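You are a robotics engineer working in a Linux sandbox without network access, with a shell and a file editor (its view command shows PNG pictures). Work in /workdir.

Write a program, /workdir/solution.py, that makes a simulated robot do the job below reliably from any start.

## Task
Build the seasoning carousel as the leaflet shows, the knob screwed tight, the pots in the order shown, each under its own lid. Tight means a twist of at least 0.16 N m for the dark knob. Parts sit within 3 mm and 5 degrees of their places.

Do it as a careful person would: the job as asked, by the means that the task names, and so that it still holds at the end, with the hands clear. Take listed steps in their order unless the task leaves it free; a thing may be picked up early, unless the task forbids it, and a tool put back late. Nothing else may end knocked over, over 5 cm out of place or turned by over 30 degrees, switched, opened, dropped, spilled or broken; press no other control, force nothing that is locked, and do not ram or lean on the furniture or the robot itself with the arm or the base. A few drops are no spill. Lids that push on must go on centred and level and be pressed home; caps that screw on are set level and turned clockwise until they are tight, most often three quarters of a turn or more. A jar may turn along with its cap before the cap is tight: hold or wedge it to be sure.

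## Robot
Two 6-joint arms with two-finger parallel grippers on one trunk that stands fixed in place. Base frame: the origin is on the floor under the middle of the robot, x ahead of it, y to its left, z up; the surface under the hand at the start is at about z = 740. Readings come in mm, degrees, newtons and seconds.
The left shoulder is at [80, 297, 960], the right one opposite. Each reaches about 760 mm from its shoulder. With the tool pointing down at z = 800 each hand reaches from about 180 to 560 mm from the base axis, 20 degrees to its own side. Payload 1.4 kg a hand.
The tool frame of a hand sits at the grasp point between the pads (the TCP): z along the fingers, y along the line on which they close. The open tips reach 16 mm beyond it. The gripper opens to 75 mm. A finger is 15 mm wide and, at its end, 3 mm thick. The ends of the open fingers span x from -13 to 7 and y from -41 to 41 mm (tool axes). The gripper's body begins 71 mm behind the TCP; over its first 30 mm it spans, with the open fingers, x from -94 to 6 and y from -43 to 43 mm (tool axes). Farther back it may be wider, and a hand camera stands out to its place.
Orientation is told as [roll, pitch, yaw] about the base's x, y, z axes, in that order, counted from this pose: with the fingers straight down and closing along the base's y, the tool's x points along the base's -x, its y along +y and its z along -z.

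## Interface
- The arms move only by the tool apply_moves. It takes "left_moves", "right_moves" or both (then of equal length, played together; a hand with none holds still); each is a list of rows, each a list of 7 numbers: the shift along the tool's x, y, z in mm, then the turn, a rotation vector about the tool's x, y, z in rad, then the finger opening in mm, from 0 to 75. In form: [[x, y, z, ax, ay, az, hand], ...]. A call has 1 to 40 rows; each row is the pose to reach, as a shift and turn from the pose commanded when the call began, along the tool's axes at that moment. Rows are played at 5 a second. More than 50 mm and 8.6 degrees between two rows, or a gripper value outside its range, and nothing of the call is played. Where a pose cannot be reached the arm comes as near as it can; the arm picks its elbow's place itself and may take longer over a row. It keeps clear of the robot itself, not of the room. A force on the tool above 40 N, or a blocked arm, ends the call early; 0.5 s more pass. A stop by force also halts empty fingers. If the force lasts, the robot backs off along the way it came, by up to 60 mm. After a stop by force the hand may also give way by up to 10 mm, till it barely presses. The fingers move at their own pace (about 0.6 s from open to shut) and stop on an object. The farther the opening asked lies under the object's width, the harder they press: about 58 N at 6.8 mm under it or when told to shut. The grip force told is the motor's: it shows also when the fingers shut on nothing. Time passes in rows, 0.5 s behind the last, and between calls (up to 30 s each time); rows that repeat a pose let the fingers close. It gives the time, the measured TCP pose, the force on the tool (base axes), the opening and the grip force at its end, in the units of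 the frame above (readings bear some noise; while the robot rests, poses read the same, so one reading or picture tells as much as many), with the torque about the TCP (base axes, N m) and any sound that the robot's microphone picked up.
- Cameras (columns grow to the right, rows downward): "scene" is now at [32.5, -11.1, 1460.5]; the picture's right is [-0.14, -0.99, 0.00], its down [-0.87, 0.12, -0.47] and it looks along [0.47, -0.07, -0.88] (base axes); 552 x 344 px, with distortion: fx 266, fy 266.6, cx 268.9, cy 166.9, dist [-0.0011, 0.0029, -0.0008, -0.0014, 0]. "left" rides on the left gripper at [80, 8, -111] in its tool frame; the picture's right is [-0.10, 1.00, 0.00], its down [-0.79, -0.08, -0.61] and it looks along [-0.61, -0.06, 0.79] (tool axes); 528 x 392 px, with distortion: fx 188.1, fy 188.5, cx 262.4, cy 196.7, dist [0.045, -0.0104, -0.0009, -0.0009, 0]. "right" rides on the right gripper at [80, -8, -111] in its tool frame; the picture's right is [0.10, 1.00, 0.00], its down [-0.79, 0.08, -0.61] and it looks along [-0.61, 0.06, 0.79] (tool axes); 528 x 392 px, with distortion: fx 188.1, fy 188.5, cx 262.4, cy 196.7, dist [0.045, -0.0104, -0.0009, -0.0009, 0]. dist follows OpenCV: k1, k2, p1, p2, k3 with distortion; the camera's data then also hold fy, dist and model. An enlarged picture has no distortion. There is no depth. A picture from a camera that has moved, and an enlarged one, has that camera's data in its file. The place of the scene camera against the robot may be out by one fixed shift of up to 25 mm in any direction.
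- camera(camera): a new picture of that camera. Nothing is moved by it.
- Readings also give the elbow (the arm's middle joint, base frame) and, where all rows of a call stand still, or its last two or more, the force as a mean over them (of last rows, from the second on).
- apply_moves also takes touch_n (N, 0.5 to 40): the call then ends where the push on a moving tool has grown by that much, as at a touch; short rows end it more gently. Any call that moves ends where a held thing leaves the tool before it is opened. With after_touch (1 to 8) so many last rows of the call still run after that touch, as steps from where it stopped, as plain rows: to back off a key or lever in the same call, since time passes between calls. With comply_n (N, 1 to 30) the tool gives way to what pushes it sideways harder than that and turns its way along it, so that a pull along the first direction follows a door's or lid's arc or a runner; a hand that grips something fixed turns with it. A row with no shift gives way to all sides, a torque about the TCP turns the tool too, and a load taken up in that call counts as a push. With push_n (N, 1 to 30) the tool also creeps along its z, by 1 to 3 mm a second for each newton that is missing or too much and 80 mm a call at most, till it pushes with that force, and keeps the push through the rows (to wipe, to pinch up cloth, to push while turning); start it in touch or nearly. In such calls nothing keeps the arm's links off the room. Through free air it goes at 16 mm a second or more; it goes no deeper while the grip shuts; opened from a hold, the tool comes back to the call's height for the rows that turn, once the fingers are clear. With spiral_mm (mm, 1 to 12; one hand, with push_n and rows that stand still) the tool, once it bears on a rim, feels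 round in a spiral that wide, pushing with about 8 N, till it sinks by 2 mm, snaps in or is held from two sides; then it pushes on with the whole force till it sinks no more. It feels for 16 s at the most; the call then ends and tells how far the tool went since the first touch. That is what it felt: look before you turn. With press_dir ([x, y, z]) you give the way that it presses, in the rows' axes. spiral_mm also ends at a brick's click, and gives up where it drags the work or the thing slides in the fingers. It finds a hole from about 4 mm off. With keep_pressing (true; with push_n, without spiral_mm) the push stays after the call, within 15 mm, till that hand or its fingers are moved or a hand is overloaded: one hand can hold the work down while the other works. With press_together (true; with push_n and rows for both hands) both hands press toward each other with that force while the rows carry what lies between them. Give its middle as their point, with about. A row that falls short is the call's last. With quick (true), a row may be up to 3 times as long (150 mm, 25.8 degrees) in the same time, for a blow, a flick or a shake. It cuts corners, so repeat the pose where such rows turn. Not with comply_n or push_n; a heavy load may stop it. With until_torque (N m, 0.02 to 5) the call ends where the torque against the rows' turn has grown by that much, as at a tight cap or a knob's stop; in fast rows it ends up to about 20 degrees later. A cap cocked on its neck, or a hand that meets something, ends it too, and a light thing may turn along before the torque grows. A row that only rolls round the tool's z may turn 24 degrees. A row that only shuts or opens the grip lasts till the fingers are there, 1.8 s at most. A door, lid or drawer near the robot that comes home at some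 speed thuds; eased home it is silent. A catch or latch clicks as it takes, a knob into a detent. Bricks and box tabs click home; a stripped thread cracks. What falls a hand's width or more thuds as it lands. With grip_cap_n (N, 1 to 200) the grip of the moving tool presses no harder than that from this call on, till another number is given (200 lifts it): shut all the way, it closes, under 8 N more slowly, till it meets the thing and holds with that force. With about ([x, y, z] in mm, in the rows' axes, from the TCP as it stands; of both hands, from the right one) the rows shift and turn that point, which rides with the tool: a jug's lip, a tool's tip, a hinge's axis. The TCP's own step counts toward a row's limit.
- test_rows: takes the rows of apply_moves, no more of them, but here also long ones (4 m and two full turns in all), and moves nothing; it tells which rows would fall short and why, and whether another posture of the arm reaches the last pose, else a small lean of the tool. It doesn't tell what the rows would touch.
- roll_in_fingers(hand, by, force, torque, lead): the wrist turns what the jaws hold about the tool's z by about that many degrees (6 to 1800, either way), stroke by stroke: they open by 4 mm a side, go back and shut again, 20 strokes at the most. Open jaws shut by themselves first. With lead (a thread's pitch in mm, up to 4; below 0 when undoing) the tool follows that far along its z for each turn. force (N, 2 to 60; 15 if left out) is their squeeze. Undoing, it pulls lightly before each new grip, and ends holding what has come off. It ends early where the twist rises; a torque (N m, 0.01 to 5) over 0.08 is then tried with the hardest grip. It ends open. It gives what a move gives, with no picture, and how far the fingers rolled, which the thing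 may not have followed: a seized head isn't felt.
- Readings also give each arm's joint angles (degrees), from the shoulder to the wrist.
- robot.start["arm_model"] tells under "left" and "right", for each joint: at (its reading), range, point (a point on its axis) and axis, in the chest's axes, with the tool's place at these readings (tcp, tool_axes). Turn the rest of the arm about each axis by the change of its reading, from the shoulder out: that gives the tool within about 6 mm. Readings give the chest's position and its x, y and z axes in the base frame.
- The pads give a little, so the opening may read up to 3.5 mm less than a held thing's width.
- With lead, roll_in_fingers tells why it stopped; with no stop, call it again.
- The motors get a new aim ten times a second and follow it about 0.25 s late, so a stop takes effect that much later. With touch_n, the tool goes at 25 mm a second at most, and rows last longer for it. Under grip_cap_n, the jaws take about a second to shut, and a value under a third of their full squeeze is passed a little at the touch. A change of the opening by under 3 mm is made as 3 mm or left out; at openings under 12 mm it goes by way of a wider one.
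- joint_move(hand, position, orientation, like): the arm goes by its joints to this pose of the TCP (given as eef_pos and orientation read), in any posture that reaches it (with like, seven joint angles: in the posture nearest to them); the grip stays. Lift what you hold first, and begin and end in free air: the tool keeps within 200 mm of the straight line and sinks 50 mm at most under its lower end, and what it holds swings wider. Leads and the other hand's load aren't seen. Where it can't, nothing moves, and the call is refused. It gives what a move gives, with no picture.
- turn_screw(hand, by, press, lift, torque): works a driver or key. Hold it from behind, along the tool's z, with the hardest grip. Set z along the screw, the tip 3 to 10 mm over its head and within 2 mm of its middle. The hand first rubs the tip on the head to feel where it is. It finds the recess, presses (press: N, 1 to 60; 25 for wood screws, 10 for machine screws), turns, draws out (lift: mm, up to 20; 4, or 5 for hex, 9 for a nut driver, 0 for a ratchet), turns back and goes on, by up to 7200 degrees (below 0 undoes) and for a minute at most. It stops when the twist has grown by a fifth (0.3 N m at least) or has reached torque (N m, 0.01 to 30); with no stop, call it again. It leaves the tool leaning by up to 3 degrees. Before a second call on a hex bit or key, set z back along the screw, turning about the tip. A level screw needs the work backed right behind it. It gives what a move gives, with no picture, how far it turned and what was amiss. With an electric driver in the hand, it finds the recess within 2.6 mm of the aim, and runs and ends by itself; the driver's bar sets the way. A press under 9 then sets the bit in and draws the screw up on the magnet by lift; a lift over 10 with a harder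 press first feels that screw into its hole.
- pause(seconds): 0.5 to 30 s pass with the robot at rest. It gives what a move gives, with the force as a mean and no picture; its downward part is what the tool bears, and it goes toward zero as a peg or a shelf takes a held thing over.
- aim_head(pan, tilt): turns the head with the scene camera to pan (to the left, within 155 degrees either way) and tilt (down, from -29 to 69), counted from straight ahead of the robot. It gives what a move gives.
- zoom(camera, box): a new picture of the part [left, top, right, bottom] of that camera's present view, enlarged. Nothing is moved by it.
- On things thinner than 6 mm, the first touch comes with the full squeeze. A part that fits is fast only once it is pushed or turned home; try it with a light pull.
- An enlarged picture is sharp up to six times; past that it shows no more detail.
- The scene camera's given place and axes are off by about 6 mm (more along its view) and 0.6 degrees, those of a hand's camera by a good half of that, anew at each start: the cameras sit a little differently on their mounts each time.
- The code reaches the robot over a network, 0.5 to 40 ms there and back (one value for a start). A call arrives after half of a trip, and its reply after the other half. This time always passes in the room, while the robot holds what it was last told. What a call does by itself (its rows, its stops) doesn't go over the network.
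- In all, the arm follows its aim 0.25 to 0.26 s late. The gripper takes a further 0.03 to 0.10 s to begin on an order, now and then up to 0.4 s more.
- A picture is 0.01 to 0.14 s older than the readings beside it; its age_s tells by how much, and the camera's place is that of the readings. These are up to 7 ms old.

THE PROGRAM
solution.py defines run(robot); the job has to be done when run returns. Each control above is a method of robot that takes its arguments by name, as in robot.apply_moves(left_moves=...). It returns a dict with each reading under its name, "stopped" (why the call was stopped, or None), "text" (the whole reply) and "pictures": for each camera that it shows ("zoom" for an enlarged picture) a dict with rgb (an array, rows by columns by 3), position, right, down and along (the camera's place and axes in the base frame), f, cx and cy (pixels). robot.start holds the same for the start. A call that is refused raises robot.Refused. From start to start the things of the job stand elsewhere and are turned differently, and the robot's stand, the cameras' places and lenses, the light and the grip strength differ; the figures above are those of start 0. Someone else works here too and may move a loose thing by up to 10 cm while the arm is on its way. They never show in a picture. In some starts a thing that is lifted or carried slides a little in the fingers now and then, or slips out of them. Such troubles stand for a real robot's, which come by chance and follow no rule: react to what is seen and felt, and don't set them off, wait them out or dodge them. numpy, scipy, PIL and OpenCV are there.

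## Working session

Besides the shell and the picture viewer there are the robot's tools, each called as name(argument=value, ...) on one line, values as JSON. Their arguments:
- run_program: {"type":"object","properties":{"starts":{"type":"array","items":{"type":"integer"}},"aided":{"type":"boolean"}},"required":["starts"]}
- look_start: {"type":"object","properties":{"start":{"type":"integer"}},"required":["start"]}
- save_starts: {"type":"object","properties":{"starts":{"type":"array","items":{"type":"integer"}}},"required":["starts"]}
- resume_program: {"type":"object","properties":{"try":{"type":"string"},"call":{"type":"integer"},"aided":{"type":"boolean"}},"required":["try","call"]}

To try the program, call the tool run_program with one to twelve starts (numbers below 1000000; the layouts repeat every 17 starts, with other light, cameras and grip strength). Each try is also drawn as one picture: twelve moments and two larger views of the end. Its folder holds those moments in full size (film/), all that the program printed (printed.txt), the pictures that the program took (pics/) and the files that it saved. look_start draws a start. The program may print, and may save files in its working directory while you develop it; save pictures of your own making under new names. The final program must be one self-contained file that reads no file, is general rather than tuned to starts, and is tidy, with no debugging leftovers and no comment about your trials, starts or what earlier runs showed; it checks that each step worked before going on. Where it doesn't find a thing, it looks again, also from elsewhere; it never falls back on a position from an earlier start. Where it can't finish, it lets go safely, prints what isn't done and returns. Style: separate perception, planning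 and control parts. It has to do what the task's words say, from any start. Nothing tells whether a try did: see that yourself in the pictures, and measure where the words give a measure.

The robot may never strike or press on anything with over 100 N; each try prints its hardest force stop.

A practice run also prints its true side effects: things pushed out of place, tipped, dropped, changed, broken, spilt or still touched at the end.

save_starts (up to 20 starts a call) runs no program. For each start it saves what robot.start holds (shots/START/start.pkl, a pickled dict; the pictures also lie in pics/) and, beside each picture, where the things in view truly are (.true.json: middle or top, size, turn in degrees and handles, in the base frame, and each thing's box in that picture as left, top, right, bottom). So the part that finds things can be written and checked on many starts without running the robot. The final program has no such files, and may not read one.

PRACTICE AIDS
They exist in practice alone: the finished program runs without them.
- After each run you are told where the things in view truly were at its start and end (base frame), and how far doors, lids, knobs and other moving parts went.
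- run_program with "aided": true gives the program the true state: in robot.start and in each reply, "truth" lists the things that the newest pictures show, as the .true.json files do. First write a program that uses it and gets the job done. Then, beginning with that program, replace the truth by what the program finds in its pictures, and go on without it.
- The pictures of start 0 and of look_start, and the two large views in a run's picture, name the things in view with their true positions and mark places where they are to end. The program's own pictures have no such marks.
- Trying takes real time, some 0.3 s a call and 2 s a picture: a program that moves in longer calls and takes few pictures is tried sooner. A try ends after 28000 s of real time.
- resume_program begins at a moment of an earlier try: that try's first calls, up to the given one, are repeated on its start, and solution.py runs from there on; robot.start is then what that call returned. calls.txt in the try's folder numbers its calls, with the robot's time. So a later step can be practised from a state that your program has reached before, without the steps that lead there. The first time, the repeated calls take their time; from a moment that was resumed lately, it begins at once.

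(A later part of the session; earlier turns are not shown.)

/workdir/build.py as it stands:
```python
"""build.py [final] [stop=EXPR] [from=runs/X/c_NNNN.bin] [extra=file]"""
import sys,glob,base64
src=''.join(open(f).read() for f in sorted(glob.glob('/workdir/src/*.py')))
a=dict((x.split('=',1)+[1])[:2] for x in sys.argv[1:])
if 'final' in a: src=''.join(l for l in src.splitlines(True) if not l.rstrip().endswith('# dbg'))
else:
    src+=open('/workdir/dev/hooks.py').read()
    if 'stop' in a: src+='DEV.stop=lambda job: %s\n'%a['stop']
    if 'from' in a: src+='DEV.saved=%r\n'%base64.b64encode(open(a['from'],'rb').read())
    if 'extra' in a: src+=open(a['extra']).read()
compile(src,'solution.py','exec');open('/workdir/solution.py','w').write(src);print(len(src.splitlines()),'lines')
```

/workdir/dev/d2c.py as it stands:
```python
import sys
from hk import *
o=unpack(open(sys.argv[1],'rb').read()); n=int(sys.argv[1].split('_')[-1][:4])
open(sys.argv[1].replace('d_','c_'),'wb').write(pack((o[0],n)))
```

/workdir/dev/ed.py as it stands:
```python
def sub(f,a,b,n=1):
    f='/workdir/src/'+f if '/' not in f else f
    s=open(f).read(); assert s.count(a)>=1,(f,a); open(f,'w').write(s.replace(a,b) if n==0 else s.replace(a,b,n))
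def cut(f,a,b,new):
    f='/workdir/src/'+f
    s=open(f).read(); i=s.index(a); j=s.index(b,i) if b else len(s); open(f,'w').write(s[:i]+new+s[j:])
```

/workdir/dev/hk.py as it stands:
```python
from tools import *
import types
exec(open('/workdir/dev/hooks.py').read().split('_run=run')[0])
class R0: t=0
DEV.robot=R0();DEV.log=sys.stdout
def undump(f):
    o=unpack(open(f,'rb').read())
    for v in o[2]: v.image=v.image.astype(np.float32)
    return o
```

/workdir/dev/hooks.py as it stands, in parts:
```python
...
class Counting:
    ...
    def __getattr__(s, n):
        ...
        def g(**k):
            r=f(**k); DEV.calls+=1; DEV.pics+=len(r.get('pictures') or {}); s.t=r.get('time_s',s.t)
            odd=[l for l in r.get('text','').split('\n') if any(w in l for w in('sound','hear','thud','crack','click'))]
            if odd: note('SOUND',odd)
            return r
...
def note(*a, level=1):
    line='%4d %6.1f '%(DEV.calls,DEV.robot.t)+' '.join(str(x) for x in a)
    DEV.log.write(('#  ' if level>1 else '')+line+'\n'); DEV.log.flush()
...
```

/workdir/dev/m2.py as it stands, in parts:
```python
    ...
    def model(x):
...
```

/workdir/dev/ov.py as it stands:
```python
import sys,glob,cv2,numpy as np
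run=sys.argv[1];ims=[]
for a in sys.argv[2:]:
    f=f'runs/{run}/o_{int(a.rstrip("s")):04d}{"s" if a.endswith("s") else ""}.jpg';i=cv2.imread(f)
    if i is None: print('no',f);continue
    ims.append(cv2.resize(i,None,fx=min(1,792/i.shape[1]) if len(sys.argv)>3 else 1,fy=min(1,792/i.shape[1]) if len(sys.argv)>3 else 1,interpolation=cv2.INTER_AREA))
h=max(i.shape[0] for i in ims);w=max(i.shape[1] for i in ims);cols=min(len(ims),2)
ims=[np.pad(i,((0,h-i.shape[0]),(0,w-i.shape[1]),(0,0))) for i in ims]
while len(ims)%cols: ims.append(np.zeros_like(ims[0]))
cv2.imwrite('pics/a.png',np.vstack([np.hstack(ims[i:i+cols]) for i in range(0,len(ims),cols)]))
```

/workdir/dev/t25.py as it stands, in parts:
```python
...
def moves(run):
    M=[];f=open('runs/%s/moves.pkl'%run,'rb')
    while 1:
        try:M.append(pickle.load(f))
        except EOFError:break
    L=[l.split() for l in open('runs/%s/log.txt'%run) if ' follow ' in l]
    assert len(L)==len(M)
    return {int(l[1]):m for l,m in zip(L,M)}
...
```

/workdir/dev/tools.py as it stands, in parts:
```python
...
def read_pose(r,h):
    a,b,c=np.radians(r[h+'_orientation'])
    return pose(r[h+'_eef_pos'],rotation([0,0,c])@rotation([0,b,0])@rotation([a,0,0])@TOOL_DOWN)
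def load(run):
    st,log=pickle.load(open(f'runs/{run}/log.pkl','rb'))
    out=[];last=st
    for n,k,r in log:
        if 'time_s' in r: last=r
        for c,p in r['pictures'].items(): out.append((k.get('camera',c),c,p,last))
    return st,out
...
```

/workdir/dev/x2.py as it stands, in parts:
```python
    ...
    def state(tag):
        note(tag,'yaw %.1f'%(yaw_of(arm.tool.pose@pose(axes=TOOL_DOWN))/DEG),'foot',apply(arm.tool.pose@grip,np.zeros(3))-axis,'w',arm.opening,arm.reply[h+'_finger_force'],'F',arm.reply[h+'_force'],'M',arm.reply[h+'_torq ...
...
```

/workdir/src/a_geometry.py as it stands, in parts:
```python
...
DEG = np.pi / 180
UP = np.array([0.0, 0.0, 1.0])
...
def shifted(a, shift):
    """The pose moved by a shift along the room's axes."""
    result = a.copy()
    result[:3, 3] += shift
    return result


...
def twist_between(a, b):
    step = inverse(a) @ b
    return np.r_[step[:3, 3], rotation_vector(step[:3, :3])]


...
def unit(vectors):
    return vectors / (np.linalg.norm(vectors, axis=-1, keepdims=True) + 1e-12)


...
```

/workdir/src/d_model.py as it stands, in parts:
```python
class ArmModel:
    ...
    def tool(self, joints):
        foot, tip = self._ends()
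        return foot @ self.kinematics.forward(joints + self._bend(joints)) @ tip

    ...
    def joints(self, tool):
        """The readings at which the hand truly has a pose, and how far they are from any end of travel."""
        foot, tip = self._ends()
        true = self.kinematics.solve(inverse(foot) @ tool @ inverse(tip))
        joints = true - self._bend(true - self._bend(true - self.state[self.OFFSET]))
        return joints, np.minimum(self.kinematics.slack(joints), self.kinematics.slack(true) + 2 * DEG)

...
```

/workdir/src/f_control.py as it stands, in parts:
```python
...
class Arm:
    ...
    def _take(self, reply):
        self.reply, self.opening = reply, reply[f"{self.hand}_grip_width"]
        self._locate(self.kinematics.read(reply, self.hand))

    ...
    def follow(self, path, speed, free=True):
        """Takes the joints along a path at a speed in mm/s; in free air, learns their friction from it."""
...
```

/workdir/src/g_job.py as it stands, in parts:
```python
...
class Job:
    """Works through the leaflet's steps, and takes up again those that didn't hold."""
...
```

View /workdir/runs/026_start58/film.png

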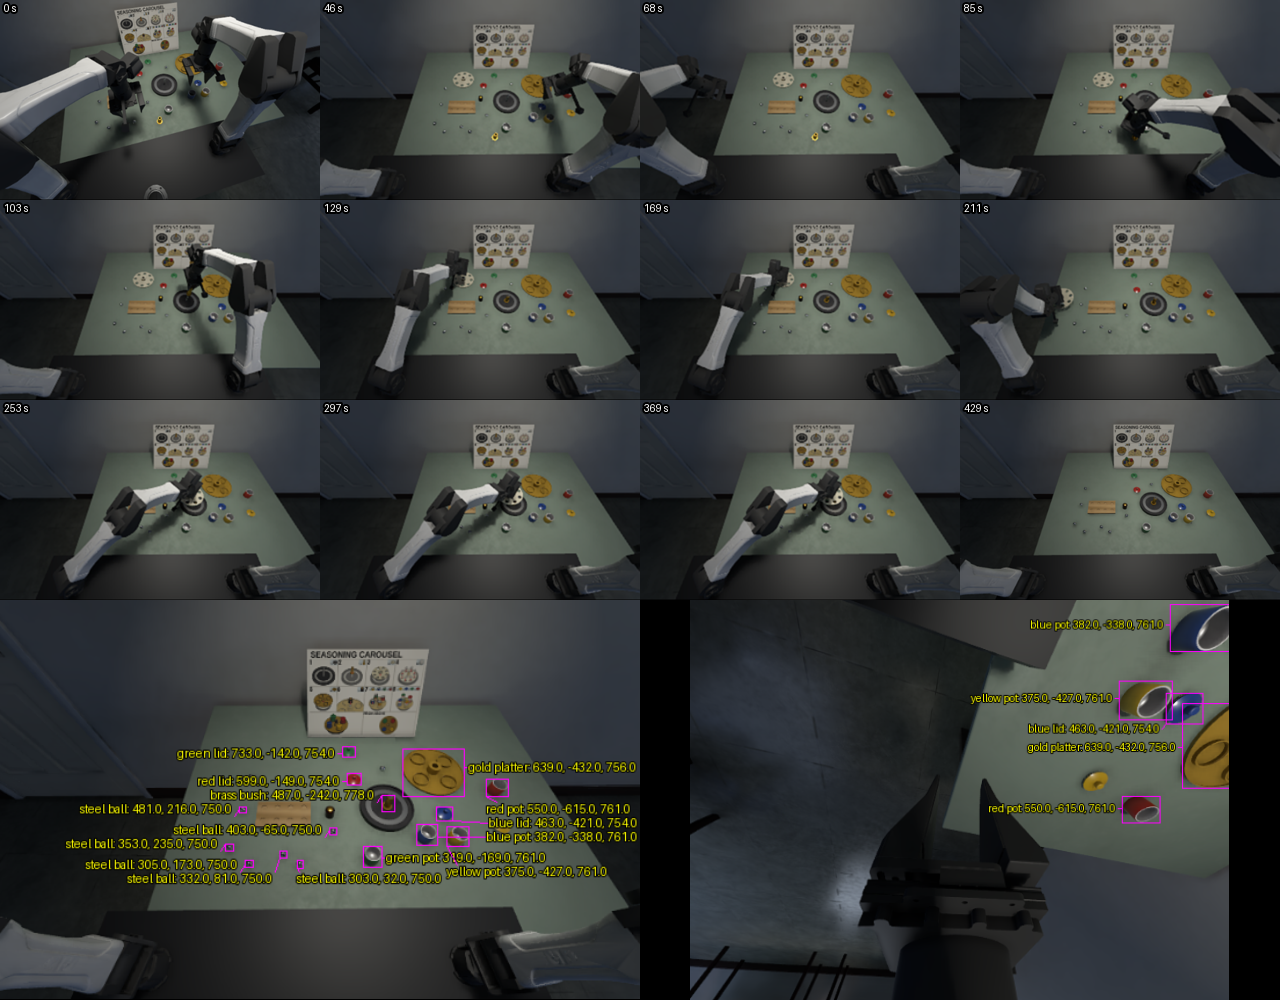

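```bash
cd /workdir && grep -av '^left_\|^right_\|^time_s' runs/026_start58/log.txt | cut -c1-230 | awk '{n=$1; if ($1=="#") n=$2; if (n>=76 && n<=146) print}'; python dev/ov.py 026_start58 78 80 84 105 118 126 >/dev/null
```

```text
  76  119.0 loose
  76  119.0 verify bush 71 0.96 True yellow 0.86 0.54
  76  119.0 survey, lost [] missing []
#    76  119.0 checkpoint
  76  119.0 MOVE cage left cost 3.1 -20/54 -40/54 [701.73  88.87 740.  ] -> [ 510.69 -198.65  756.76]
#    77  128.8 follow left 24 miss [-0.12 -0.01  1.93 -2.18  0.24 -0.25] sides [ 1.  1. -1.  1. -1.  1.] lead [ 0.27  1.12  1.39 -1.65 -0.2   0.2 ] F [4.6, 0.1, 3.6]
  78  128.8 look 0.19 75 |  1.50 [-2.31 -0.84 -0.72  0.15 -0.2  -0.1 ] | cage 0.16 [ 0.46 -1.96 -0.    0.   -0.    2.67]
  80  130.2 look 0.83 323 |  3.80 [ 3.75  0.67 -7.65 -0.1  -0.23  0.1 ] | cage 0.86 [ 0.66  0.21  0.   -0.   -0.   -0.09]
#    81  131.9 follow left 5 miss [-0.05 -0.64  2.63  0.18 -0.08  0.13] sides [ 0.91  1.   -1.   -1.    1.    1.  ] lead [ 0.21  0.5   2.16 -1.34  0.63  0.39] F [6.3, -1.8, 1.9]
#    82  133.3 follow left 4 miss [-0.06 -0.72  1.03 -1.04 -0.13  0.22] sides [0.74 0.57 1.   1.   1.   1.  ] lead [ 0.15 -0.22  1.66 -0.67  0.51  0.53] F [4.5, -1.1, 0.7]
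#    83  134.6 follow left 4 miss [ 0.04  0.53 -0.96  0.9  -0.21  0.07] sides [ 0.52 -1.    1.   -1.    1.    1.  ] lead [ 0.19 -1.02 -0.28 -0.06  0.37  0.47] F [9.5, -2.3, -3.5]
  84  134.6 look 0.72 260 |  2.77 [ 1.76 -1.64 -1.97  0.19  0.14  0.1 ] | cage 0.77 [ 1.03 -3.91 -0.   -0.    0.   -0.34]
#    85  136.3 follow left 4 miss [ 0.05 -3.45  3.21 -3.02  0.04  0.26] sides [ 0.59  1.   -1.    1.    0.55  1.  ] lead [ 0.21 -2.31  2.77 -2.67  0.36  0.68] F [10.1, -3.8, -2.9]
#    86  137.8 follow left 5 miss [-0.11  0.97  0.78  0.25 -0.13 -0.16] sides [ 0.74 -1.    1.   -1.   -1.   -1.  ] lead [ 0.11 -0.46  1.41 -0.59 -0.47 -0.44] F [3.0, -1.5, -1.0]
#    87  139.4 follow left 5 miss [ 0.01  2.24 -3.37  2.51  0.07  0.06] sides [ 0.38 -0.28  1.   -1.   -1.   -1.  ] lead [ 0.11  1.79 -2.72  1.7  -0.4  -0.33] F [-17.7, 5.4, 3.6]
#    88  140.7 follow left 4 miss [-0.02 -3.32  3.14 -3.4   0.    0.03] sides [ 0.41  1.   -1.    1.   -0.97 -0.93] lead [ 0.09 -2.17  2.69 -3.01 -0.4  -0.3 ] F [3.8, -1.3, -1.0]
#    89  142.1 follow left 4 miss [ 0.02  1.1  -2.79  0.96  0.05 -0.02] sides [ 0.33 -1.    1.   -1.   -0.97 -0.86] lead [ 0.11 -0.29 -1.35  0.22 -0.35 -0.33] F [-0.5, 0.0, -1.3]
#    90  143.4 follow left 4 miss [-0.03  0.6  -1.24  0.6   0.05 -0.  ] sides [ 0.38 -0.16 -1.    0.68 -0.87 -0.91] lead [ 0.07  0.31 -1.69  0.82 -0.3  -0.33] F [4.0, -0.8, -1.6]
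  90  143.4 grasp off [-1.12 -0.53  1.27]
  91  144.6 width 23.0 0.1
  92  145.7 TROUBLE the fingers missed the cage
#    93  151.8 follow left 27 miss [-0.03 -0.14 -1.17  0.57  0.32 -0.66] sides [-1.  1. -1.  1. -1.  1.] lead [-0.35  0.3  -1.6   0.8  -0.09 -0.16] F [-0.9, -5.5, -4.4]
 103  151.8 loose
 103  151.8 survey, lost [] missing []
#   103  151.8 checkpoint
 103  151.8 MOVE cage left cost 8.3 -20/57 -30/57 [705.36  85.31 740.  ] -> [ 510.69 -198.65  756.76]
#   104  160.5 follow left 25 miss [-0.03 -2.18  3.36 -1.6  -0.12 -0.02] sides [ 1.  1. -1. -1. -1.  1.] lead [ 0.24 -1.11  2.56 -2.06 -0.28  0.19] F [13.2, -3.6, -0.4]
 105  160.5 look 0.18 66 |  0.91 [-0.39  0.77 -0.69 -0.07 -0.06 -0.03] | cage 0.21 [ 1.27 -1.02 -0.    0.    0.   -1.67]
 107  161.9 look 0.77 284 |  1.25 [ 0.43  0.76 -1.33 -0.07 -0.04 -0.  ] | cage 0.78 [ 0.64  0.15  0.   -0.   -0.   -0.38]
#   108  163.5 follow left 4 miss [-0.09  0.17  0.25 -0.61  0.2  -0.02] sides [ 0.97 -0.59  1.   -1.   -1.    1.  ] lead [ 0.15 -0.83  0.6  -1.23 -0.05  0.17] F [-2.9, 1.4, -0.1]
 109  163.5 look 0.73 269 |  1.11 [ 0.25 -0.25 -0.87  0.03 -0.01  0.04] | cage 0.73 [ 0.12 -0.2  -0.   -0.   -0.    0.42]
#   110  165.1 follow left 4 miss [-0.03 -0.62  2.13 -0.83  0.13  0.18] sides [ 0.71  1.   -1.   -1.    1.    1.  ] lead [ 0.13  0.35  1.4  -2.12  0.74  0.36] F [2.2, -0.5, 2.4]
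#   111  166.4 follow left 4 miss [-0.03  0.46 -0.56  2.09 -0.4   0.05] sides [ 0.6   0.57  1.   -1.    1.    1.  ] lead [ 0.1   0.81 -0.15 -0.04  0.29  0.29] F [-5.0, 1.8, 1.7]
#   112  167.7 follow left 4 miss [ 0.01  0.5  -1.6   0.99 -0.02  0.22] sides [0.5  0.93 0.07 1.   0.43 1.  ] lead [ 0.11  1.31 -1.75  1.53  0.27  0.48] F [-4.7, 1.5, 1.5]
#   113  169.1 follow left 4 miss [-0.01  0.14  0.46 -1.68 -0.03 -0.01] sides [ 0.52  1.   -1.    1.   -1.   -1.  ] lead [ 0.09  1.03 -0.26 -0.16 -0.32 -0.5 ] F [-3.5, 1.3, 2.4]
#   114  170.4 follow left 4 miss [ 0.02 -0.81  1.78 -1.1  -0.03 -0.08] sides [ 0.47  1.   -0.19 -1.   -1.   -1.  ] lead [ 0.1   0.1   1.52 -1.8  -0.35 -0.58] F [-2.2, 0.3, 0.5]
 114  170.4 grasp off [ 1.34 -0.23 -0.26]
 115  172.1 width 30.2 59.3
#   116  176.2 follow left 18 miss [ 3.54 -0.62 -1.43 -6.16 -7.93  2.88] sides [ 1.  1.  1. -1.  1.  1.] lead [ 3.78 -0.26 -1.34 -7.91 -7.26  3.18] F [-5.9, 17.7, -0.2]
 118  176.2 look 0.73 771 |  6.17 [ 0.15  3.7   5.15 -0.81  0.17  0.54] | cage 0.66 [ 7.3  -4.38 -4.29  0.53 -0.71  1.51]
 121  177.9 look 0.72 766 |  6.26 [ 0.14  3.51  5.44 -0.77  0.18  0.55] | cage 0.66 [ 7.28 -4.68 -4.45  0.53 -0.69  0.76]
 121  177.9 align 24 [ 32.51  77.31 -33.73] tilt 12.2
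#   122  181.1 follow left 10 miss [ 3.84 -0.35 -1.06 -5.59 -8.52  3.17] sides [ 1. -1.  1. -1. -1.  1.] lead [ 4.57 -2.68 -1.09 -7.54 -9.01  3.87] F [7.6, 5.2, -3.3]
#   123  183.9 follow left 10 miss [ 3.37  0.3  -0.95 -6.05 -8.84  2.9 ] sides [ 1. -1. -1. -1. -1.  1.] lead [ 4.41 -2.38 -2.12 -8.18 -9.69  3.87] F [-0.2, 13.7, -3.3]
#   124  186.4 follow left 9 miss [ 2.88  0.5  -0.1  -6.16 -8.29  2.54] sides [ 1.   -0.92 -1.   -1.   -1.    1.  ] lead [ 4.15 -1.88 -2.21 -8.43 -9.37  3.71] F [3.5, 6.9, -2.9]
 126  186.4 look 0.45 450 |  4.44 [-0.09 -0.93  1.32 -0.42  0.25  0.25] | cage 0.63 [ 0.12 -1.43 -0.75  0.46 -0.25  0.27]
 129  188.1 look 0.45 452 |  4.57 [-0.5  -0.55  2.15 -0.35  0.27  0.31] | cage 0.64 [ 1.01 -2.09 -0.85  0.49 -0.25  0.52]
 132  190.0 look 0.52 522 |  1.81 [ 5.12 13.68 -0.99 -4.42  0.61 -2.41] | cage 0.67 [10.79 10.9  -3.9   0.77 -0.04  5.4 ]
 132  190.0 align 13 [26.67 79.24 -8.93] tilt 9.8
#   133  193.4 follow left 10 miss [ 2.41  0.3  -0.6  -3.5  -6.96 -0.63] sides [ 1.  1. -1. -1. -1.  1.] lead [ 3.87  0.39 -1.89 -5.92 -8.28  3.08] F [-0.6, 13.1, 0.6]
#   134  195.6 follow left 7 miss [ 2.18 -0.21  0.49 -3.81 -6.41 -0.67] sides [ 1.  1. -1. -1. -1.  1.] lead [ 3.84  0.17 -1.39 -6.32 -7.9   2.4 ] F [0.7, 10.7, 0.4]
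#   135  197.8 follow left 7 miss [ 2.02  0.15  0.09 -3.32 -6.35  0.17] sides [ 1.  1. -1. -1. -1.  1.] lead [ 3.86  0.31 -1.3  -5.92 -7.99  2.57] F [8.9, 1.6, 1.5]
 137  197.8 look 0.41 426 |  3.70 [ 0.51 -1.43 -3.07  0.36 -0.05  0.22] | cage 0.59 [-2.76  1.72  1.22 -0.01 -0.04 -0.27]
 140  199.6 look 0.43 443 |  4.22 [-0.07 -1.57 -3.07  0.44 -0.07  0.37] | cage 0.60 [-2.72  1.39  1.71 -0.   -0.14 -0.21]
 143  201.4 look 0.48 476 |  2.02 [-4.08 -3.91  0.96  0.59 -1.23  1.83] | cage 0.66 [-1.43 -4.81  3.08 -0.36 -1.66 -1.24]
 144  203.4 TROUBLE the left camera doesn't show what it should
#   145  211.0 follow left 24 miss [-1.43  0.42  0.78  0.5   1.21 -0.79] sides [-1.  1. -1. -1. -1. -1.] lead [-0.22  0.34 -0.39 -2.2  -0.68 -0.46] F [-1.2, -1.0, 2.6]
 146  211.0 look 0.64 152 |  0.38 [ 0.16 -0.56 -0.38  0.05  0.    0.01] | cage 0.65 [-0.65  0.14  0.13 -0.05 -0.02  2.04]
 146  211.0 align 24 [ 11.77 -19.44  10.72] tilt 2.4
```

View /workdir/pics/a.png

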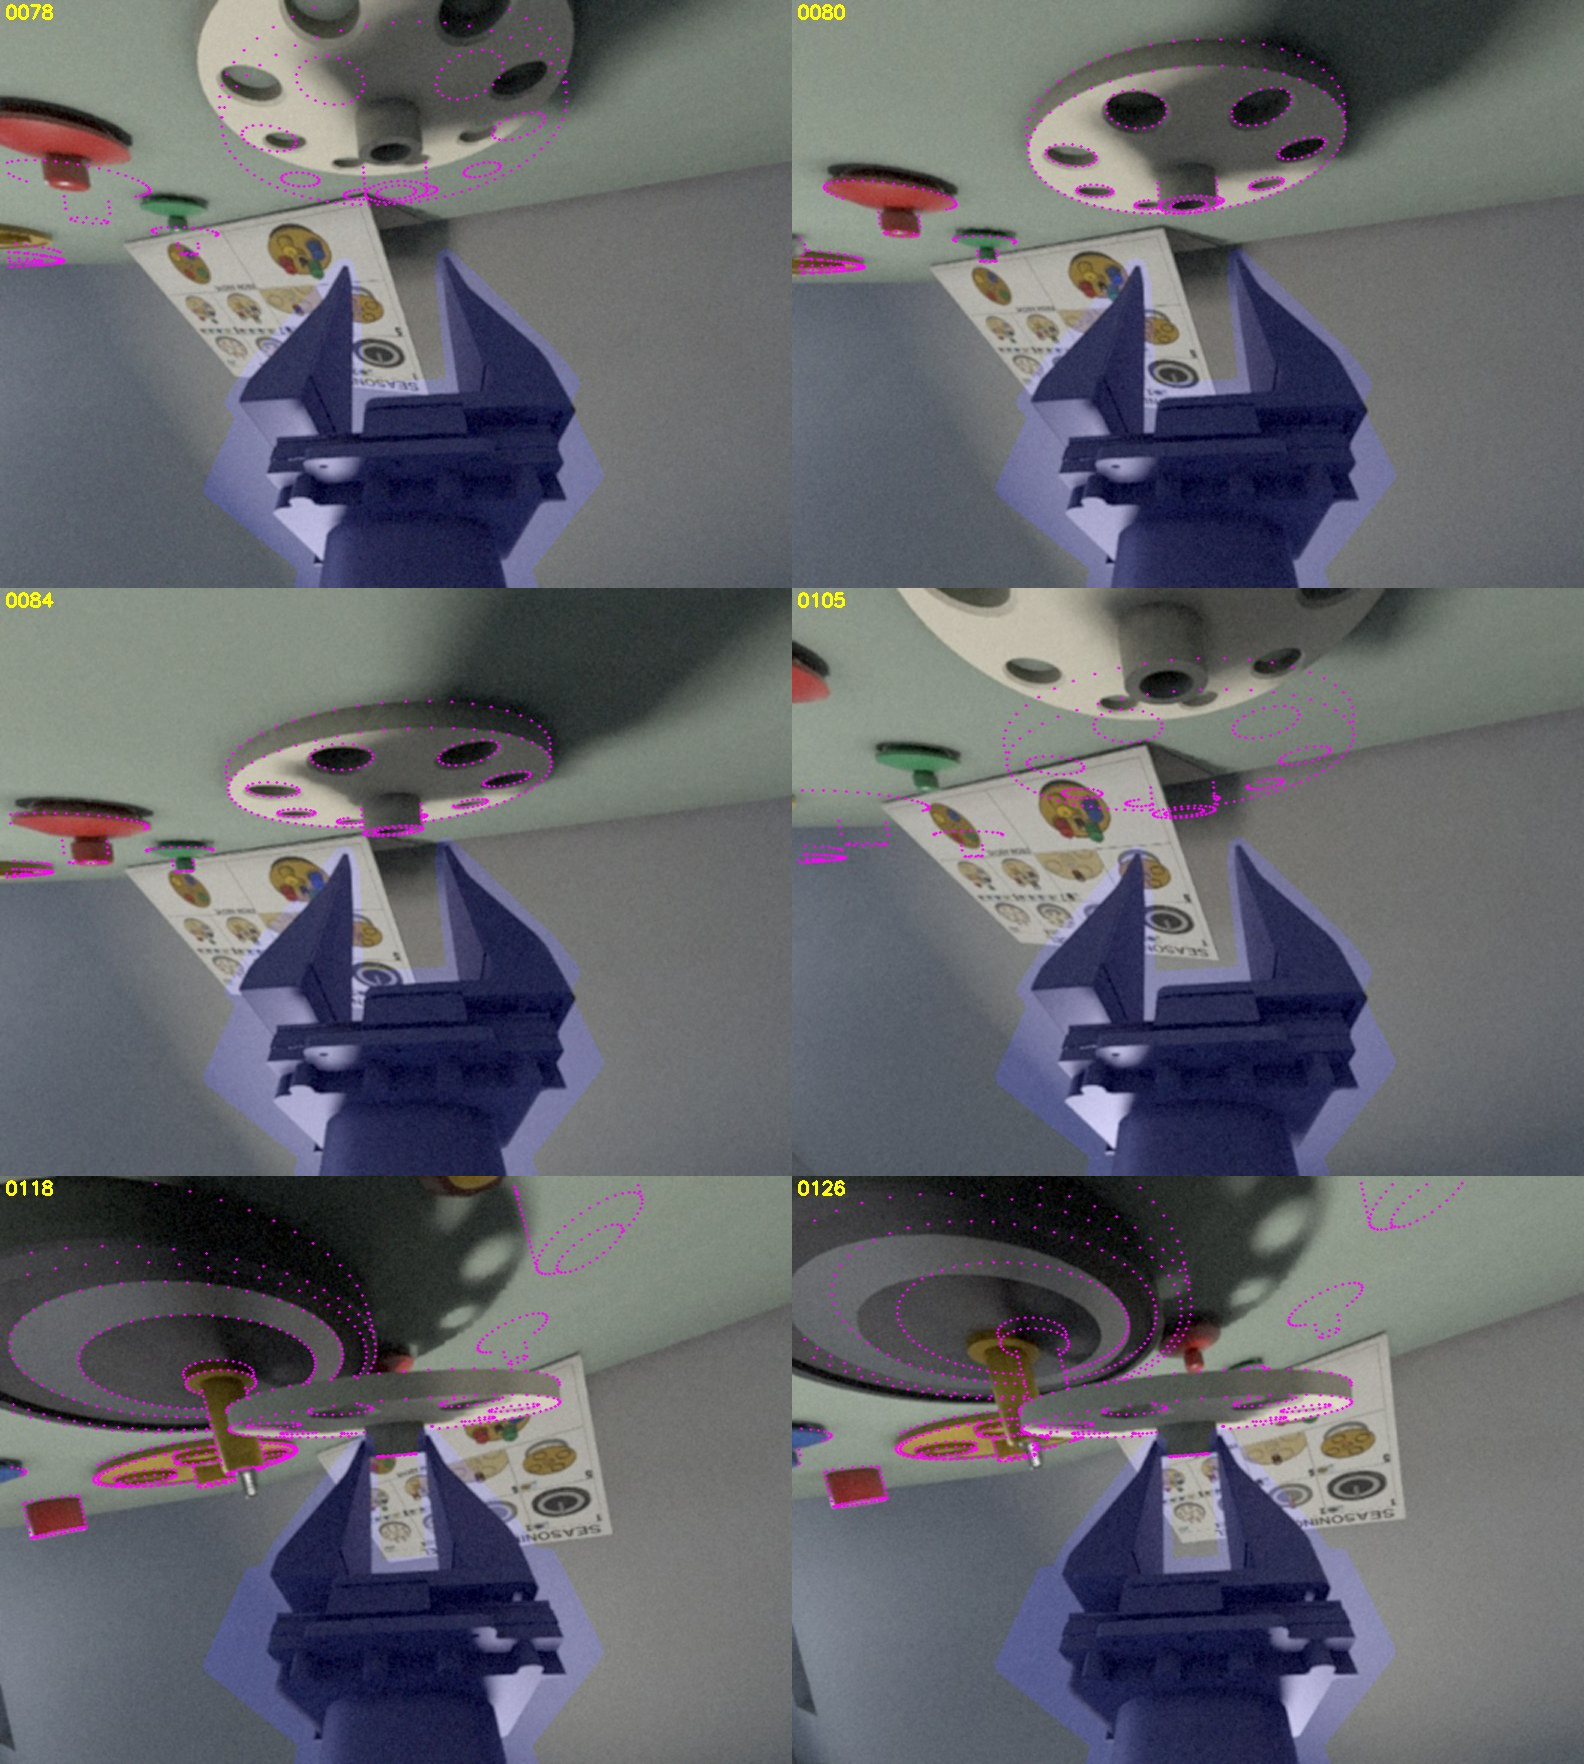

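```bash
cd /workdir && cat dev/t25.py | head -20; sed -n '/^class Kinematics/,$p' src/a_geometry.py; cat > dev/t40.py <<'E'
from hk import *
job,arm,views,loose=undump('../runs/026_start58/d_0109.bin')
f=open('../runs/026_start58/moves.pkl','rb');M=[]
while 1:
    try:M.append(pickle.load(f))
    except EOFError:break
K=arm.kinematics
print('straight',K.straight/DEG,'limits',K.limits.T/DEG)
for m in M:
    hand,held,free,before,was,cmds,want,got,sides,idle,tq=m
    if held=='cage' and len(cmds)==18:
        print(before/DEG,arm.model.tool(before)[:3,3])
        for c in cmds: print(c/DEG,arm.model.tool(c)[:3,3])
        print(want/DEG,arm.model.tool(want)[:3,3],got/DEG,arm.model.tool(got)[:3,3]);break
print(arm.model.state[:6]/DEG)
E
cd dev && OMP_NUM_THREADS=1 python t40.py
```

```text
from hk import *
import pickle
def moves(run):
    M=[];f=open('runs/%s/moves.pkl'%run,'rb')
    while 1:
        try:M.append(pickle.load(f))
        except EOFError:break
    L=[l.split() for l in open('runs/%s/log.txt'%run) if ' follow ' in l]
    assert len(L)==len(M)
    return {int(l[1]):m for l,m in zip(L,M)}
if __name__=='__main__':
  for run,c in (('020_start36',68),('020_start37',657),('020_start37',659),('020_start37',687)):
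    m=moves(run)[c];print(run,c,'before',m[3]/DEG);print(m[5][-9:]/DEG);print('end',m[7]/DEG)
class Kinematics:
    """An arm with a yaw joint, three parallel pitch joints, a wrist yaw and a roll.

    Joint angles and poses may come in arrays of any shape.
    """

    LEAST_BEND = 12 * DEG

    def __init__(self, model, chest):
        self.used = [k for k, axis in enumerate(model["axis"]) if np.any(axis)]
        self.rest = np.radians(model["at"])[self.used]
        self.limits = np.radians(model["range"])[self.used]
        self.points = apply(chest, np.array(model["point"])[self.used])
        self.axes = unit(np.array(model["axis"])[self.used]) @ chest[:3, :3].T
        self.tool = chest @ pose(model["tcp"], np.transpose(model["tool_axes"]))
        self.wrist = self.points[5] + self.axes[5] * ((self.points[4] - self.points[5]) @ self.axes[5])
        self.upper_arm, self.forearm = np.diff(self.points[1:4], axis=0)
        self.straight = self.rest[2] - angle_about(self.axes[1], self.upper_arm, self.forearm)

    def links(self, joints):
        """How each link has moved from its place at rest."""
        result, motion = [], np.eye(4)
        for k, (point, axis) in enumerate(zip(self.points, self.axes)):
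            step = np.zeros(joints.shape[:-1] + (4, 4))
            step[..., :3, :3] = spins(axis, joints[..., k] - self.rest[k])
            step[..., :3, 3] = point - step[..., :3, :3] @ point
            step[..., 3, 3] = 1
            motion = motion @ step
            result.append(motion)
        return np.stack(result, axis=-3)

    def forward(self, joints):
        return self.links(joints)[..., 5, :, :] @ self.tool

    def skeleton(self, joints):
        """A point on each joint's axis, and these axes."""
        links = self.links(joints)
        turns = links[..., :3, :3]
        return (turns @ self.points[..., None])[..., 0] + links[..., :3, 3], (turns @ self.axes[..., None])[..., 0]

    def jacobian(self, joints, point=(0, 0, 0)):
        """How a point of the tool shifts and turns, along the room's axes, with each joint."""
        points, axes = self.skeleton(joints)
        return np.vstack([np.cross(axes, apply(self.forward(joints), point) - points).T, axes.T])

    def solve(self, tool):
        """Joint angles with the elbow up; for a pose out of reach the elbow comes out straight."""
        def moved(turn, vectors):
            return (turn @ vectors[..., None])[..., 0]
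        axes, hub = self.axes, self.points[0]
        motion = tool @ inverse(self.tool)
        wrist = motion[..., :3, :3] @ self.wrist + motion[..., :3, 3] - hub
        yaw = angle_about(axes[0], np.cross(axes[1], UP), wrist)
        back = spins(axes[0], -yaw)
        turn, wrist = back @ motion[..., :3, :3], moved(back, wrist) + hub
        side = np.sign(np.cross(axes[1], axes[5]) @ axes[4])
        pitch = angle_about(axes[1], axes[4], side * np.cross(axes[1], turn @ axes[5]))
        turn = spins(axes[1], -pitch) @ turn
        swing = angle_about(axes[4], axes[5], turn @ axes[5])
        roll = angle_about(axes[5], axes[4], spins(axes[4], -swing) @ turn @ axes[4])
        span = wrist - spins(axes[1], pitch) @ (self.wrist - self.points[3]) - self.points[1]
        a, b = np.linalg.norm(self.upper_arm), np.linalg.norm(self.forearm)
        bend = np.arccos(np.clip(((span * span).sum(axis=-1) - a * a - b * b) / (2 * a * b), -1, 1))
        elbow = self.straight + bend - self.rest[2]
        shoulder = angle_about(axes[1], self.upper_arm + spins(axes[1], elbow) @ self.forearm, span)
        return self.rest + np.stack([yaw, shoulder, elbow, wrap(pitch - shoulder - elbow), swing, roll], axis=-1)

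    def read(self, reply, hand):
        """The joint angles that best agree with both their own readings and that of the tool's pose."""
        joints, told = np.radians(reply[f"{hand}_joint angles"])[self.used], read_pose(reply, hand)
        tool = self.forward(joints)
        misfit = np.r_[told[:3, 3] - tool[:3, 3], rotation_vector(told[:3, :3] @ tool[:3, :3].T), np.zeros(6)]
        noise = np.r_[[0.28] * 3, [0.05 * DEG] * 9]
        effect = np.vstack([self.jacobian(joints), np.eye(6)])
        return joints + np.linalg.lstsq(effect / noise[:, None], misfit / noise, rcond=None)[0]

    def slack(self, joints):
        """How far the nearest joint is from its end; the elbow gains little reach as it comes straight."""
        room = np.minimum(joints - self.limits[:, 0], self.limits[:, 1] - joints).min(axis=-1)
        return np.minimum(room, 0.65 * (joints[..., 2] - self.straight - self.LEAST_BEND))
straight 13.749249036738096 limits [[-148.  -88.    2.  -88.    2. -118.]
 [ 173.  118.  175.   88.  178.  118.]]
[18.09 82.87 34.58 11.59 88.18 -1.81] [698.99  88.41 766.76]
[18.18 79.39 35.36 11.85 87.87 -2.35] [705.82  84.62 801.93]
[18.18 76.8  36.25 13.57 87.87 -2.35] [705.09  84.85 820.95]
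[18.73 73.4  37.62 15.62 88.9  -1.35] [701.59  81.18 844.82]
[21.35 69.85 44.92 10.46 90.41 -0.36] [688.68  55.74 848.88]
[24.03 67.37 50.01  7.9  91.92  0.63] [671.98  31.5  848.39]
[26.76 65.58 53.66  6.1  93.43  1.63] [655.27   7.24 848.  ]
[29.53 64.32 56.22  4.87 94.96  2.63] [638.53 -17.03 847.69]
[32.33 63.5  57.87  4.15 96.48  3.64] [621.77 -41.3  847.47]
[35.15 63.08 58.68  3.87 98.01  4.66] [604.98 -65.56 847.33]
[37.96 62.87 57.57  5.68 99.53  5.68] [588.66 -90.   852.27]
[ 40.04  61.3   56.52   8.42 100.66   6.44] [ 575.59 -107.47  869.44]
[ 41.69  59.54  54.5   12.29 101.55   7.04] [ 564.79 -121.01  892.39]
[ 44.02  62.04  52.16  14.72 102.82   7.92] [ 547.76 -138.36  873.69]
[ 46.8   63.5   49.22  16.43 104.35   8.98] [ 530.97 -162.32  873.62]
[ 49.53  65.61  45.    18.8  105.86  10.05] [ 514.17 -186.21  873.51]
[ 50.9   67.26  42.73  19.55 106.63  10.59] [ 505.66 -198.27  868.86]
[ 50.9   67.92  44.74  16.57 106.64  10.6 ] [ 505.77 -198.38  855.54]
[ 50.9   67.92  44.74  16.57 106.64  10.6 ] [ 505.77 -198.38  855.54]
[ 50.66  67.56  44.64  18.32 105.97  10.3 ] [ 504.2  -194.64  854.95] [ 47.12  68.18  46.07  24.48 113.89   7.42] [ 527.99 -125.33  826.26]
[-1.03  2.78 -0.13 -7.87 -0.51  0.73]
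```

```bash
cd /workdir/dev && python d2c.py ../runs/026_start58/d_0084.bin && cd .. && python - <<'E'
import sys;sys.path.insert(0,'dev')
from ed import *
sub('/workdir/dev/hooks.py',"if any(w in l for w in('sound','hear','thud','crack','click'))]","if n not in('camera','zoom') and not l.startswith(('left_','right_','chest','head pan','time_s','left joints allow','right joints allow','stopped'))]")
E
cat > dev/x8.py <<'E'
def xb(self):
    move=self.move; arm,part=move.arm,move.part
    def rep(tag):
        q=np.radians(arm.reply['left_joint angles'])[arm.kinematics.used]
        note(tag,'q',q/DEG,'lead',arm.lead/DEG,'cart',twist_between(read_pose(arm.reply,'left'),arm.command)/np.r_[1,1,1,DEG,DEG,DEG],'F',arm.reply['left_force'])
    def pauses(n=3):
        for k in range(n): arm._take(arm.robot.pause(seconds=0.5));rep('  pause')
    pauses()
    base=arm.tool.pose
    out=unit((base[:3,3]-arm.kinematics.points[0])*(1,1,0))
    for r,z in [(0,10),(0,20),(3,20),(0,18),(-10,20),(-13,22),(-10,18),(-25,20),(-28,22),(-25,18),(-50,20),(-53,22),(-50,18)]:
        arm.follow(arm.model.joints(shifted(base,out*r+UP*z))[0],60,free=False);rep('move %d %d'%(r,z));pauses(2)
Job.build=xb
E
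python build.py from=runs/026_start58/c_0084.bin extra=dev/x8.py
```

```text
2174 lines
```

resume_program(try="026_start58", call=84)

```text
start 58: the program ran to its end; ended at 182 s after 42 calls; force stops 0; side effects: none; picture: runs/027_start58/film.png
truly, at the start (base frame, mm): brass bush middle [272.0, -105.0, 766.0], turned 92.0 degrees; ball cage middle [699.0, 86.0, 752.0], turned 174.0 degrees; steel ball middle [610.0, 205.0, 750.0], turned -132.0 degrees; steel ball middle [481.0, 216.0, 750.0], turned -163.0 degrees; steel ball middle [646.0, -255.0, 750.0], turned -178.0 degrees; steel ball middle [305.0, 173.0, 750.0], turned 164.0 degrees; steel ball middle [303.0, 32.0, 750.0], turned 149.0 degrees; steel ball middle [403.0, -65.0, 750.0], turned 153.0 degrees; steel ball middle [353.0, 235.0, 750.0], turned 60.0 degrees; steel ball middle [332.0, 81.0, 750.0], turned -8.0 degrees; gold platter middle [639.0, -432.0, 756.0], turned 172.0 degrees; red pot middle [550.0, -615.0, 761.0], turned 52.0 degrees; red lid middle [638.0, -58.0, 754.0], turned -36.0 degrees; green pot middle [319.0, -169.0, 761.0], turned 36.0 degrees; green lid middle [733.0, -142.0, 754.0], turned -71.0 degrees; blue pot middle [382.0, -338.0, 761.0], turned -54.0 degrees
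truly, at the end (base frame, mm): brass bush middle [505.0, -200.0, 778.0], turned 39.0 degrees; ball cage middle [699.0, 86.0, 752.0], turned 174.0 degrees; steel ball middle [481.0, 216.0, 750.0], turned -163.0 degrees; steel ball middle [305.0, 173.0, 750.0], turned 164.0 degrees; steel ball middle [303.0, 32.0, 750.0], turned 149.0 degrees; steel ball middle [403.0, -65.0, 750.0], turned 153.0 degrees; steel ball middle [353.0, 235.0, 750.0], turned 60.0 degrees; steel ball middle [332.0, 81.0, 750.0], turned -8.0 degrees; gold platter middle [639.0, -432.0, 756.0], turned 172.0 degrees; red pot middle [550.0, -615.0, 761.0], turned 52.0 degrees; red lid middle [638.0, -58.0, 754.0], turned -36.0 degrees; green pot middle [319.0, -169.0, 761.0], turned 36.0 degrees; green lid middle [733.0, -142.0, 754.0], turned -71.0 degrees; blue pot middle [382.0, -338.0, 761.0], turned -54.0 degrees; blue lid middle [463.0, -421.0, 754.0], turned 27.0 degrees; yellow pot middle [375.0, -427.0, 761.0], turned -149.0 degrees
calls 126 pics 0 cpu 1
```

```bash
cd /workdir && grep -av '^#' runs/027_start58/log.txt | cut -c1-230
```

```text
  85  135.7   pause q [18.  78.6 36.6 16.4 88.7 -1.9] lead [ 0.12 -1.02 -0.3  -0.09  0.25  0.45] cart [-13.73  -0.84  -5.79  -0.19  -1.41  -0.36] F [-1.6, 1.2, -1.7]
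  86  136.7   pause q [18.  78.6 36.6 16.4 88.7 -1.9] lead [ 0.12 -1.02 -0.28 -0.06  0.25  0.45] cart [-13.53  -0.88  -5.7   -0.19  -1.31  -0.35] F [-1.0, 1.0, -2.1]
  87  137.7   pause q [18.  78.6 36.5 16.4 88.7 -1.9] lead [ 0.12 -1.04 -0.21 -0.09  0.25  0.45] cart [-13.35  -0.79  -5.6   -0.19  -1.31  -0.35] F [-1.0, 0.5, -2.2]
  88  139.1 move 0 10 q [18.  78.3 35.  18.3 88.7 -1.9] lead [ 0.13 -2.22  1.   -0.38  0.29  0.45] cart [-17.32  -0.92 -10.06  -0.29  -1.56  -0.35] F [4.3, -0.6, -2.8]
  89  140.1   pause q [18.  78.3 35.  18.3 88.7 -1.9] lead [ 0.13 -2.2   1.   -0.39  0.29  0.45] cart [-17.17  -0.92  -9.93  -0.29  -1.56  -0.35] F [4.4, -1.2, -3.3]
  90  141.1   pause q [18.  78.3 35.  18.3 88.7 -1.9] lead [ 0.12 -2.19  1.01 -0.39  0.29  0.45] cart [-17.    -0.83  -9.82  -0.29  -1.56  -0.35] F [3.7, -1.3, -3.8]
  91  142.4 move 0 20 q [18.  75.7 39.4 17.6 88.6 -1.8] lead [ 0.13 -0.63 -2.53  1.54  0.32  0.32] cart [-20.12  -0.48  -8.84  -0.24  -1.6   -0.19] F [-4.3, 2.7, -2.2]
  92  143.5   pause q [18.  75.7 39.3 17.6 88.6 -1.8] lead [ 0.13 -0.65 -2.45  1.51  0.32  0.32] cart [-19.75  -0.46  -8.8   -0.24  -1.6   -0.19] F [-5.2, 1.9, -3.1]
  93  144.5   pause q [18.  75.7 39.3 17.6 88.6 -1.8] lead [ 0.12 -0.64 -2.43  1.55  0.32  0.31] cart [-19.37  -0.34  -8.75  -0.24  -1.5   -0.19] F [-4.5, 2.4, -2.8]
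  94  146.0 move 3 20 q [18.  80.  30.7 21.1 88.8 -2. ] lead [ 0.07 -0.59  1.43 -0.06  0.43 -0.29] cart [ 4.64  0.4  -0.68 -0.36  0.85  0.34] F [12.9, -4.1, -2.6]
  95  147.0   pause q [18.  79.6 31.9 20.6 88.7 -2. ] lead [ 0.1  -0.22  0.2   0.42  0.5  -0.3 ] cart [ 0.84  0.42 -1.06 -0.38  0.45  0.39] F [1.3, -0.1, -0.3]
  96  148.0   pause q [18.  79.6 31.9 20.6 88.7 -2. ] lead [ 0.1  -0.22  0.2   0.42  0.5  -0.31] cart [ 0.87  0.51 -1.08 -0.38  0.45  0.39] F [1.5, -0.3, -0.1]
  97  149.4 move 0 18 q [18.  75.7 38.7 16.7 88.7 -2. ] lead [ 0.13 -0.51 -1.62  0.94  0.51 -0.28] cart [-14.28   0.39  -6.03  -0.45  -1.16   0.39] F [-11.3, 3.9, -0.9]
  98  150.4   pause q [18.  75.8 37.3 17.  88.7 -2. ] lead [ 0.14 -0.58 -0.23  0.63  0.48 -0.3 ] cart [-5.43  0.05 -3.69 -0.35 -0.17  0.41] F [-4.2, 0.9, -0.6]
  99  151.4   pause q [18.  75.8 37.3 17.  88.7 -2. ] lead [ 0.14 -0.58 -0.23  0.62  0.48 -0.3 ] cart [-5.35  0.05 -3.63 -0.35 -0.17  0.41] F [-3.5, 1.1, 0.2]
 100  152.7 move -10 20 q [17.9 70.5 49.2 11.6 88.4 -2. ] lead [ 0.18 -0.12 -2.65  1.46 -0.09 -0.26] cart [-16.61  -1.78  -4.92   0.22  -1.34   0.4 ] F [-9.7, 3.0, -1.9]
 101  153.8   pause q [17.9 70.5 48.5 11.6 88.4 -2. ] lead [ 0.19 -0.13 -1.97  1.46 -0.08 -0.27] cart [-11.35  -2.01  -3.85   0.22  -0.64   0.41] F [-8.2, 3.0, -1.4]
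 102  154.8   pause q [17.9 70.5 48.5 11.6 88.4 -2. ] lead [ 0.19 -0.12 -1.96  1.46 -0.05 -0.24] cart [-11.14  -2.04  -3.79   0.15  -0.64   0.34] F [-8.1, 2.3, -1.6]
 103  156.1 move -13 22 q [18.  70.3 48.4 12.8 88.7 -1.8] lead [ 0.09 -1.28 -0.59  0.53  0.5   0.27] cart [-15.74   0.38  -7.81  -0.49  -1.29  -0.17] F [-8.2, 3.0, -0.7]
 104  157.1   pause q [18.  70.2 48.4 12.8 88.7 -1.8] lead [ 0.11 -1.2  -0.6   0.51  0.5   0.27] cart [-14.93   0.11  -7.67  -0.49  -1.29  -0.17] F [0.8, -0.8, -1.8]
 105  158.1   pause q [18.  70.2 48.3 12.8 88.7 -1.8] lead [ 0.11 -1.23 -0.52  0.52  0.51  0.27] cart [-14.73   0.07  -7.58  -0.49  -1.19  -0.17] F [-0.1, 0.2, -1.8]
 106  159.5 move -10 18 q [18.  72.  45.9 14.2 88.8 -1.9] lead [ 0.07  0.99 -0.37 -0.2   0.37 -0.41] cart [ 6.25  0.45  4.81 -0.29  0.47  0.47] F [-15.7, 4.8, 3.0]
 107  160.5   pause q [18.  72.  45.9 14.1 88.8 -1.9] lead [ 0.1   0.99 -0.39 -0.14  0.38 -0.4 ] cart [ 6.49 -0.03  4.83 -0.29  0.47  0.47] F [-5.7, 2.2, 1.6]
 108  161.5   pause q [18.  72.  45.9 14.1 88.8 -1.9] lead [ 0.1   0.99 -0.38 -0.14  0.38 -0.41] cart [ 6.52  0.06  4.81 -0.29  0.47  0.47] F [-4.7, 1.8, 1.6]
 109  162.8 move -25 20 q [17.7 66.5 56.9  8.1 88.5 -2.1] lead [-0.1  -1.34  0.17 -0.34 -0.19 -0.21] cart [-13.77   1.02  -6.53   0.06  -1.48   0.18] F [5.0, -2.4, -2.1]
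 110  163.8   pause q [17.8 66.6 56.8  8.2 88.6 -2.1] lead [-0.17 -1.42  0.28 -0.45 -0.27 -0.23] cart [-13.99   1.56  -6.74   0.06  -1.58   0.18] F [-3.4, 1.0, -1.1]
 111  164.9   pause q [17.7 66.6 56.8  8.1 88.6 -2.1] lead [-0.12 -1.4   0.27 -0.36 -0.25 -0.22] cart [-13.54   1.08  -6.5    0.06  -1.48   0.18] F [3.3, -1.2, -1.3]
 112  166.2 move -28 22 q [18.  65.3 58.6  7.4 88.8 -2. ] lead [ 0.2  -1.21  0.26 -0.3   0.38  0.44] cart [-11.49  -1.36  -5.65  -0.3   -1.25  -0.27] F [7.1, -2.6, -1.5]
 113  167.2   pause q [18.  65.3 58.6  7.4 88.8 -2. ] lead [ 0.19 -1.21  0.25 -0.31  0.38  0.44] cart [-11.53  -1.23  -5.61  -0.3   -1.25  -0.27] F [7.9, -2.5, -1.7]
 114  168.2   pause q [18.  65.3 58.6  7.4 88.8 -2. ] lead [ 0.19 -1.21  0.25 -0.31  0.38  0.44] cart [-11.45  -1.23  -5.54  -0.3   -1.25  -0.27] F [7.5, -1.8, -1.7]
 115  169.6 move -25 18 q [17.7 66.8 57.3  8.1 88.6 -1.9] lead [-0.12  1.   -1.25  0.53 -0.3   0.33] cart [ 2.14  0.34  3.65  0.25  0.25 -0.4 ] F [-7.0, 1.7, 0.3]
 116  170.6   pause q [17.7 66.8 57.3  8.1 88.6 -1.9] lead [-0.12  1.   -1.24  0.53 -0.3   0.33] cart [ 2.2   0.31  3.58  0.25  0.25 -0.4 ] F [-6.6, 2.2, 0.4]
 117  171.6   pause q [17.7 66.8 57.3  8.1 88.6 -1.9] lead [-0.12  1.   -1.23  0.57 -0.3   0.33] cart [ 2.21  0.31  3.57  0.25  0.35 -0.4 ] F [-7.5, 1.9, 1.0]
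 118  173.2 move -50 20 q [17.9 59.7 70.   1.3 88.5 -1.9] lead [ 0.2  -1.15  0.53 -0.36 -0.17 -0.44] cart [-8.51 -2.22 -4.96  0.27 -1.    0.58] F [10.7, -3.7, -3.0]
 119  174.2   pause q [18.  59.7 70.2  1.3 88.5 -1.9] lead [ 0.16 -1.12  0.36 -0.33 -0.2  -0.45] cart [-9.53 -1.97 -5.    0.27 -1.1   0.58] F [7.6, -1.3, -2.2]
 120  175.2   pause q [18.  59.7 70.2  1.3 88.5 -1.9] lead [ 0.16 -1.12  0.36 -0.33 -0.2  -0.45] cart [-9.53 -1.97 -5.    0.27 -1.1   0.58] F [6.4, -1.5, -2.1]
 121  176.5 move -53 22 q [17.7 58.8 71.9  1.3 88.7 -2.1] lead [-0.15 -1.13  0.07  0.43  0.37 -0.27] cart [-8.53  3.07 -5.9  -0.46 -0.59  0.2 ] F [6.8, -1.8, -2.2]
 122  177.5   pause q [17.7 58.8 71.9  1.3 88.7 -2.1] lead [-0.15 -1.13  0.06  0.43  0.37 -0.27] cart [-8.62  3.01 -5.8  -0.46 -0.59  0.2 ] F [6.9, -2.5, -2.3]
 123  178.5   pause q [17.7 58.8 71.9  1.3 88.7 -2.1] lead [-0.15 -1.12  0.06  0.43  0.37 -0.27] cart [-8.54  3.   -5.74 -0.46 -0.59  0.2 ] F [5.9, -2.9, -1.8]
 124  179.9 move -50 18 q [18.  60.2 70.4  1.8 88.6 -1.8] lead [ 0.18  0.9  -0.84  0.08 -0.34  0.24] cart [ 2.02 -3.37  3.81  0.46  0.15 -0.14] F [-7.4, 3.5, 0.7]
 125  180.9   pause q [18.  60.3 70.4  1.8 88.6 -1.8] lead [ 0.18  0.86 -0.8   0.09 -0.34  0.24] cart [ 2.18 -3.31  3.78  0.46  0.15 -0.14] F [-6.4, 2.5, 1.8]
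 126  181.9   pause q [18.  60.3 70.3  1.8 88.6 -1.8] lead [ 0.18  0.83 -0.74  0.07 -0.34  0.24] cart [ 2.18 -3.31  3.78  0.46  0.15 -0.14] F [-6.4, 2.7, 0.9]
```

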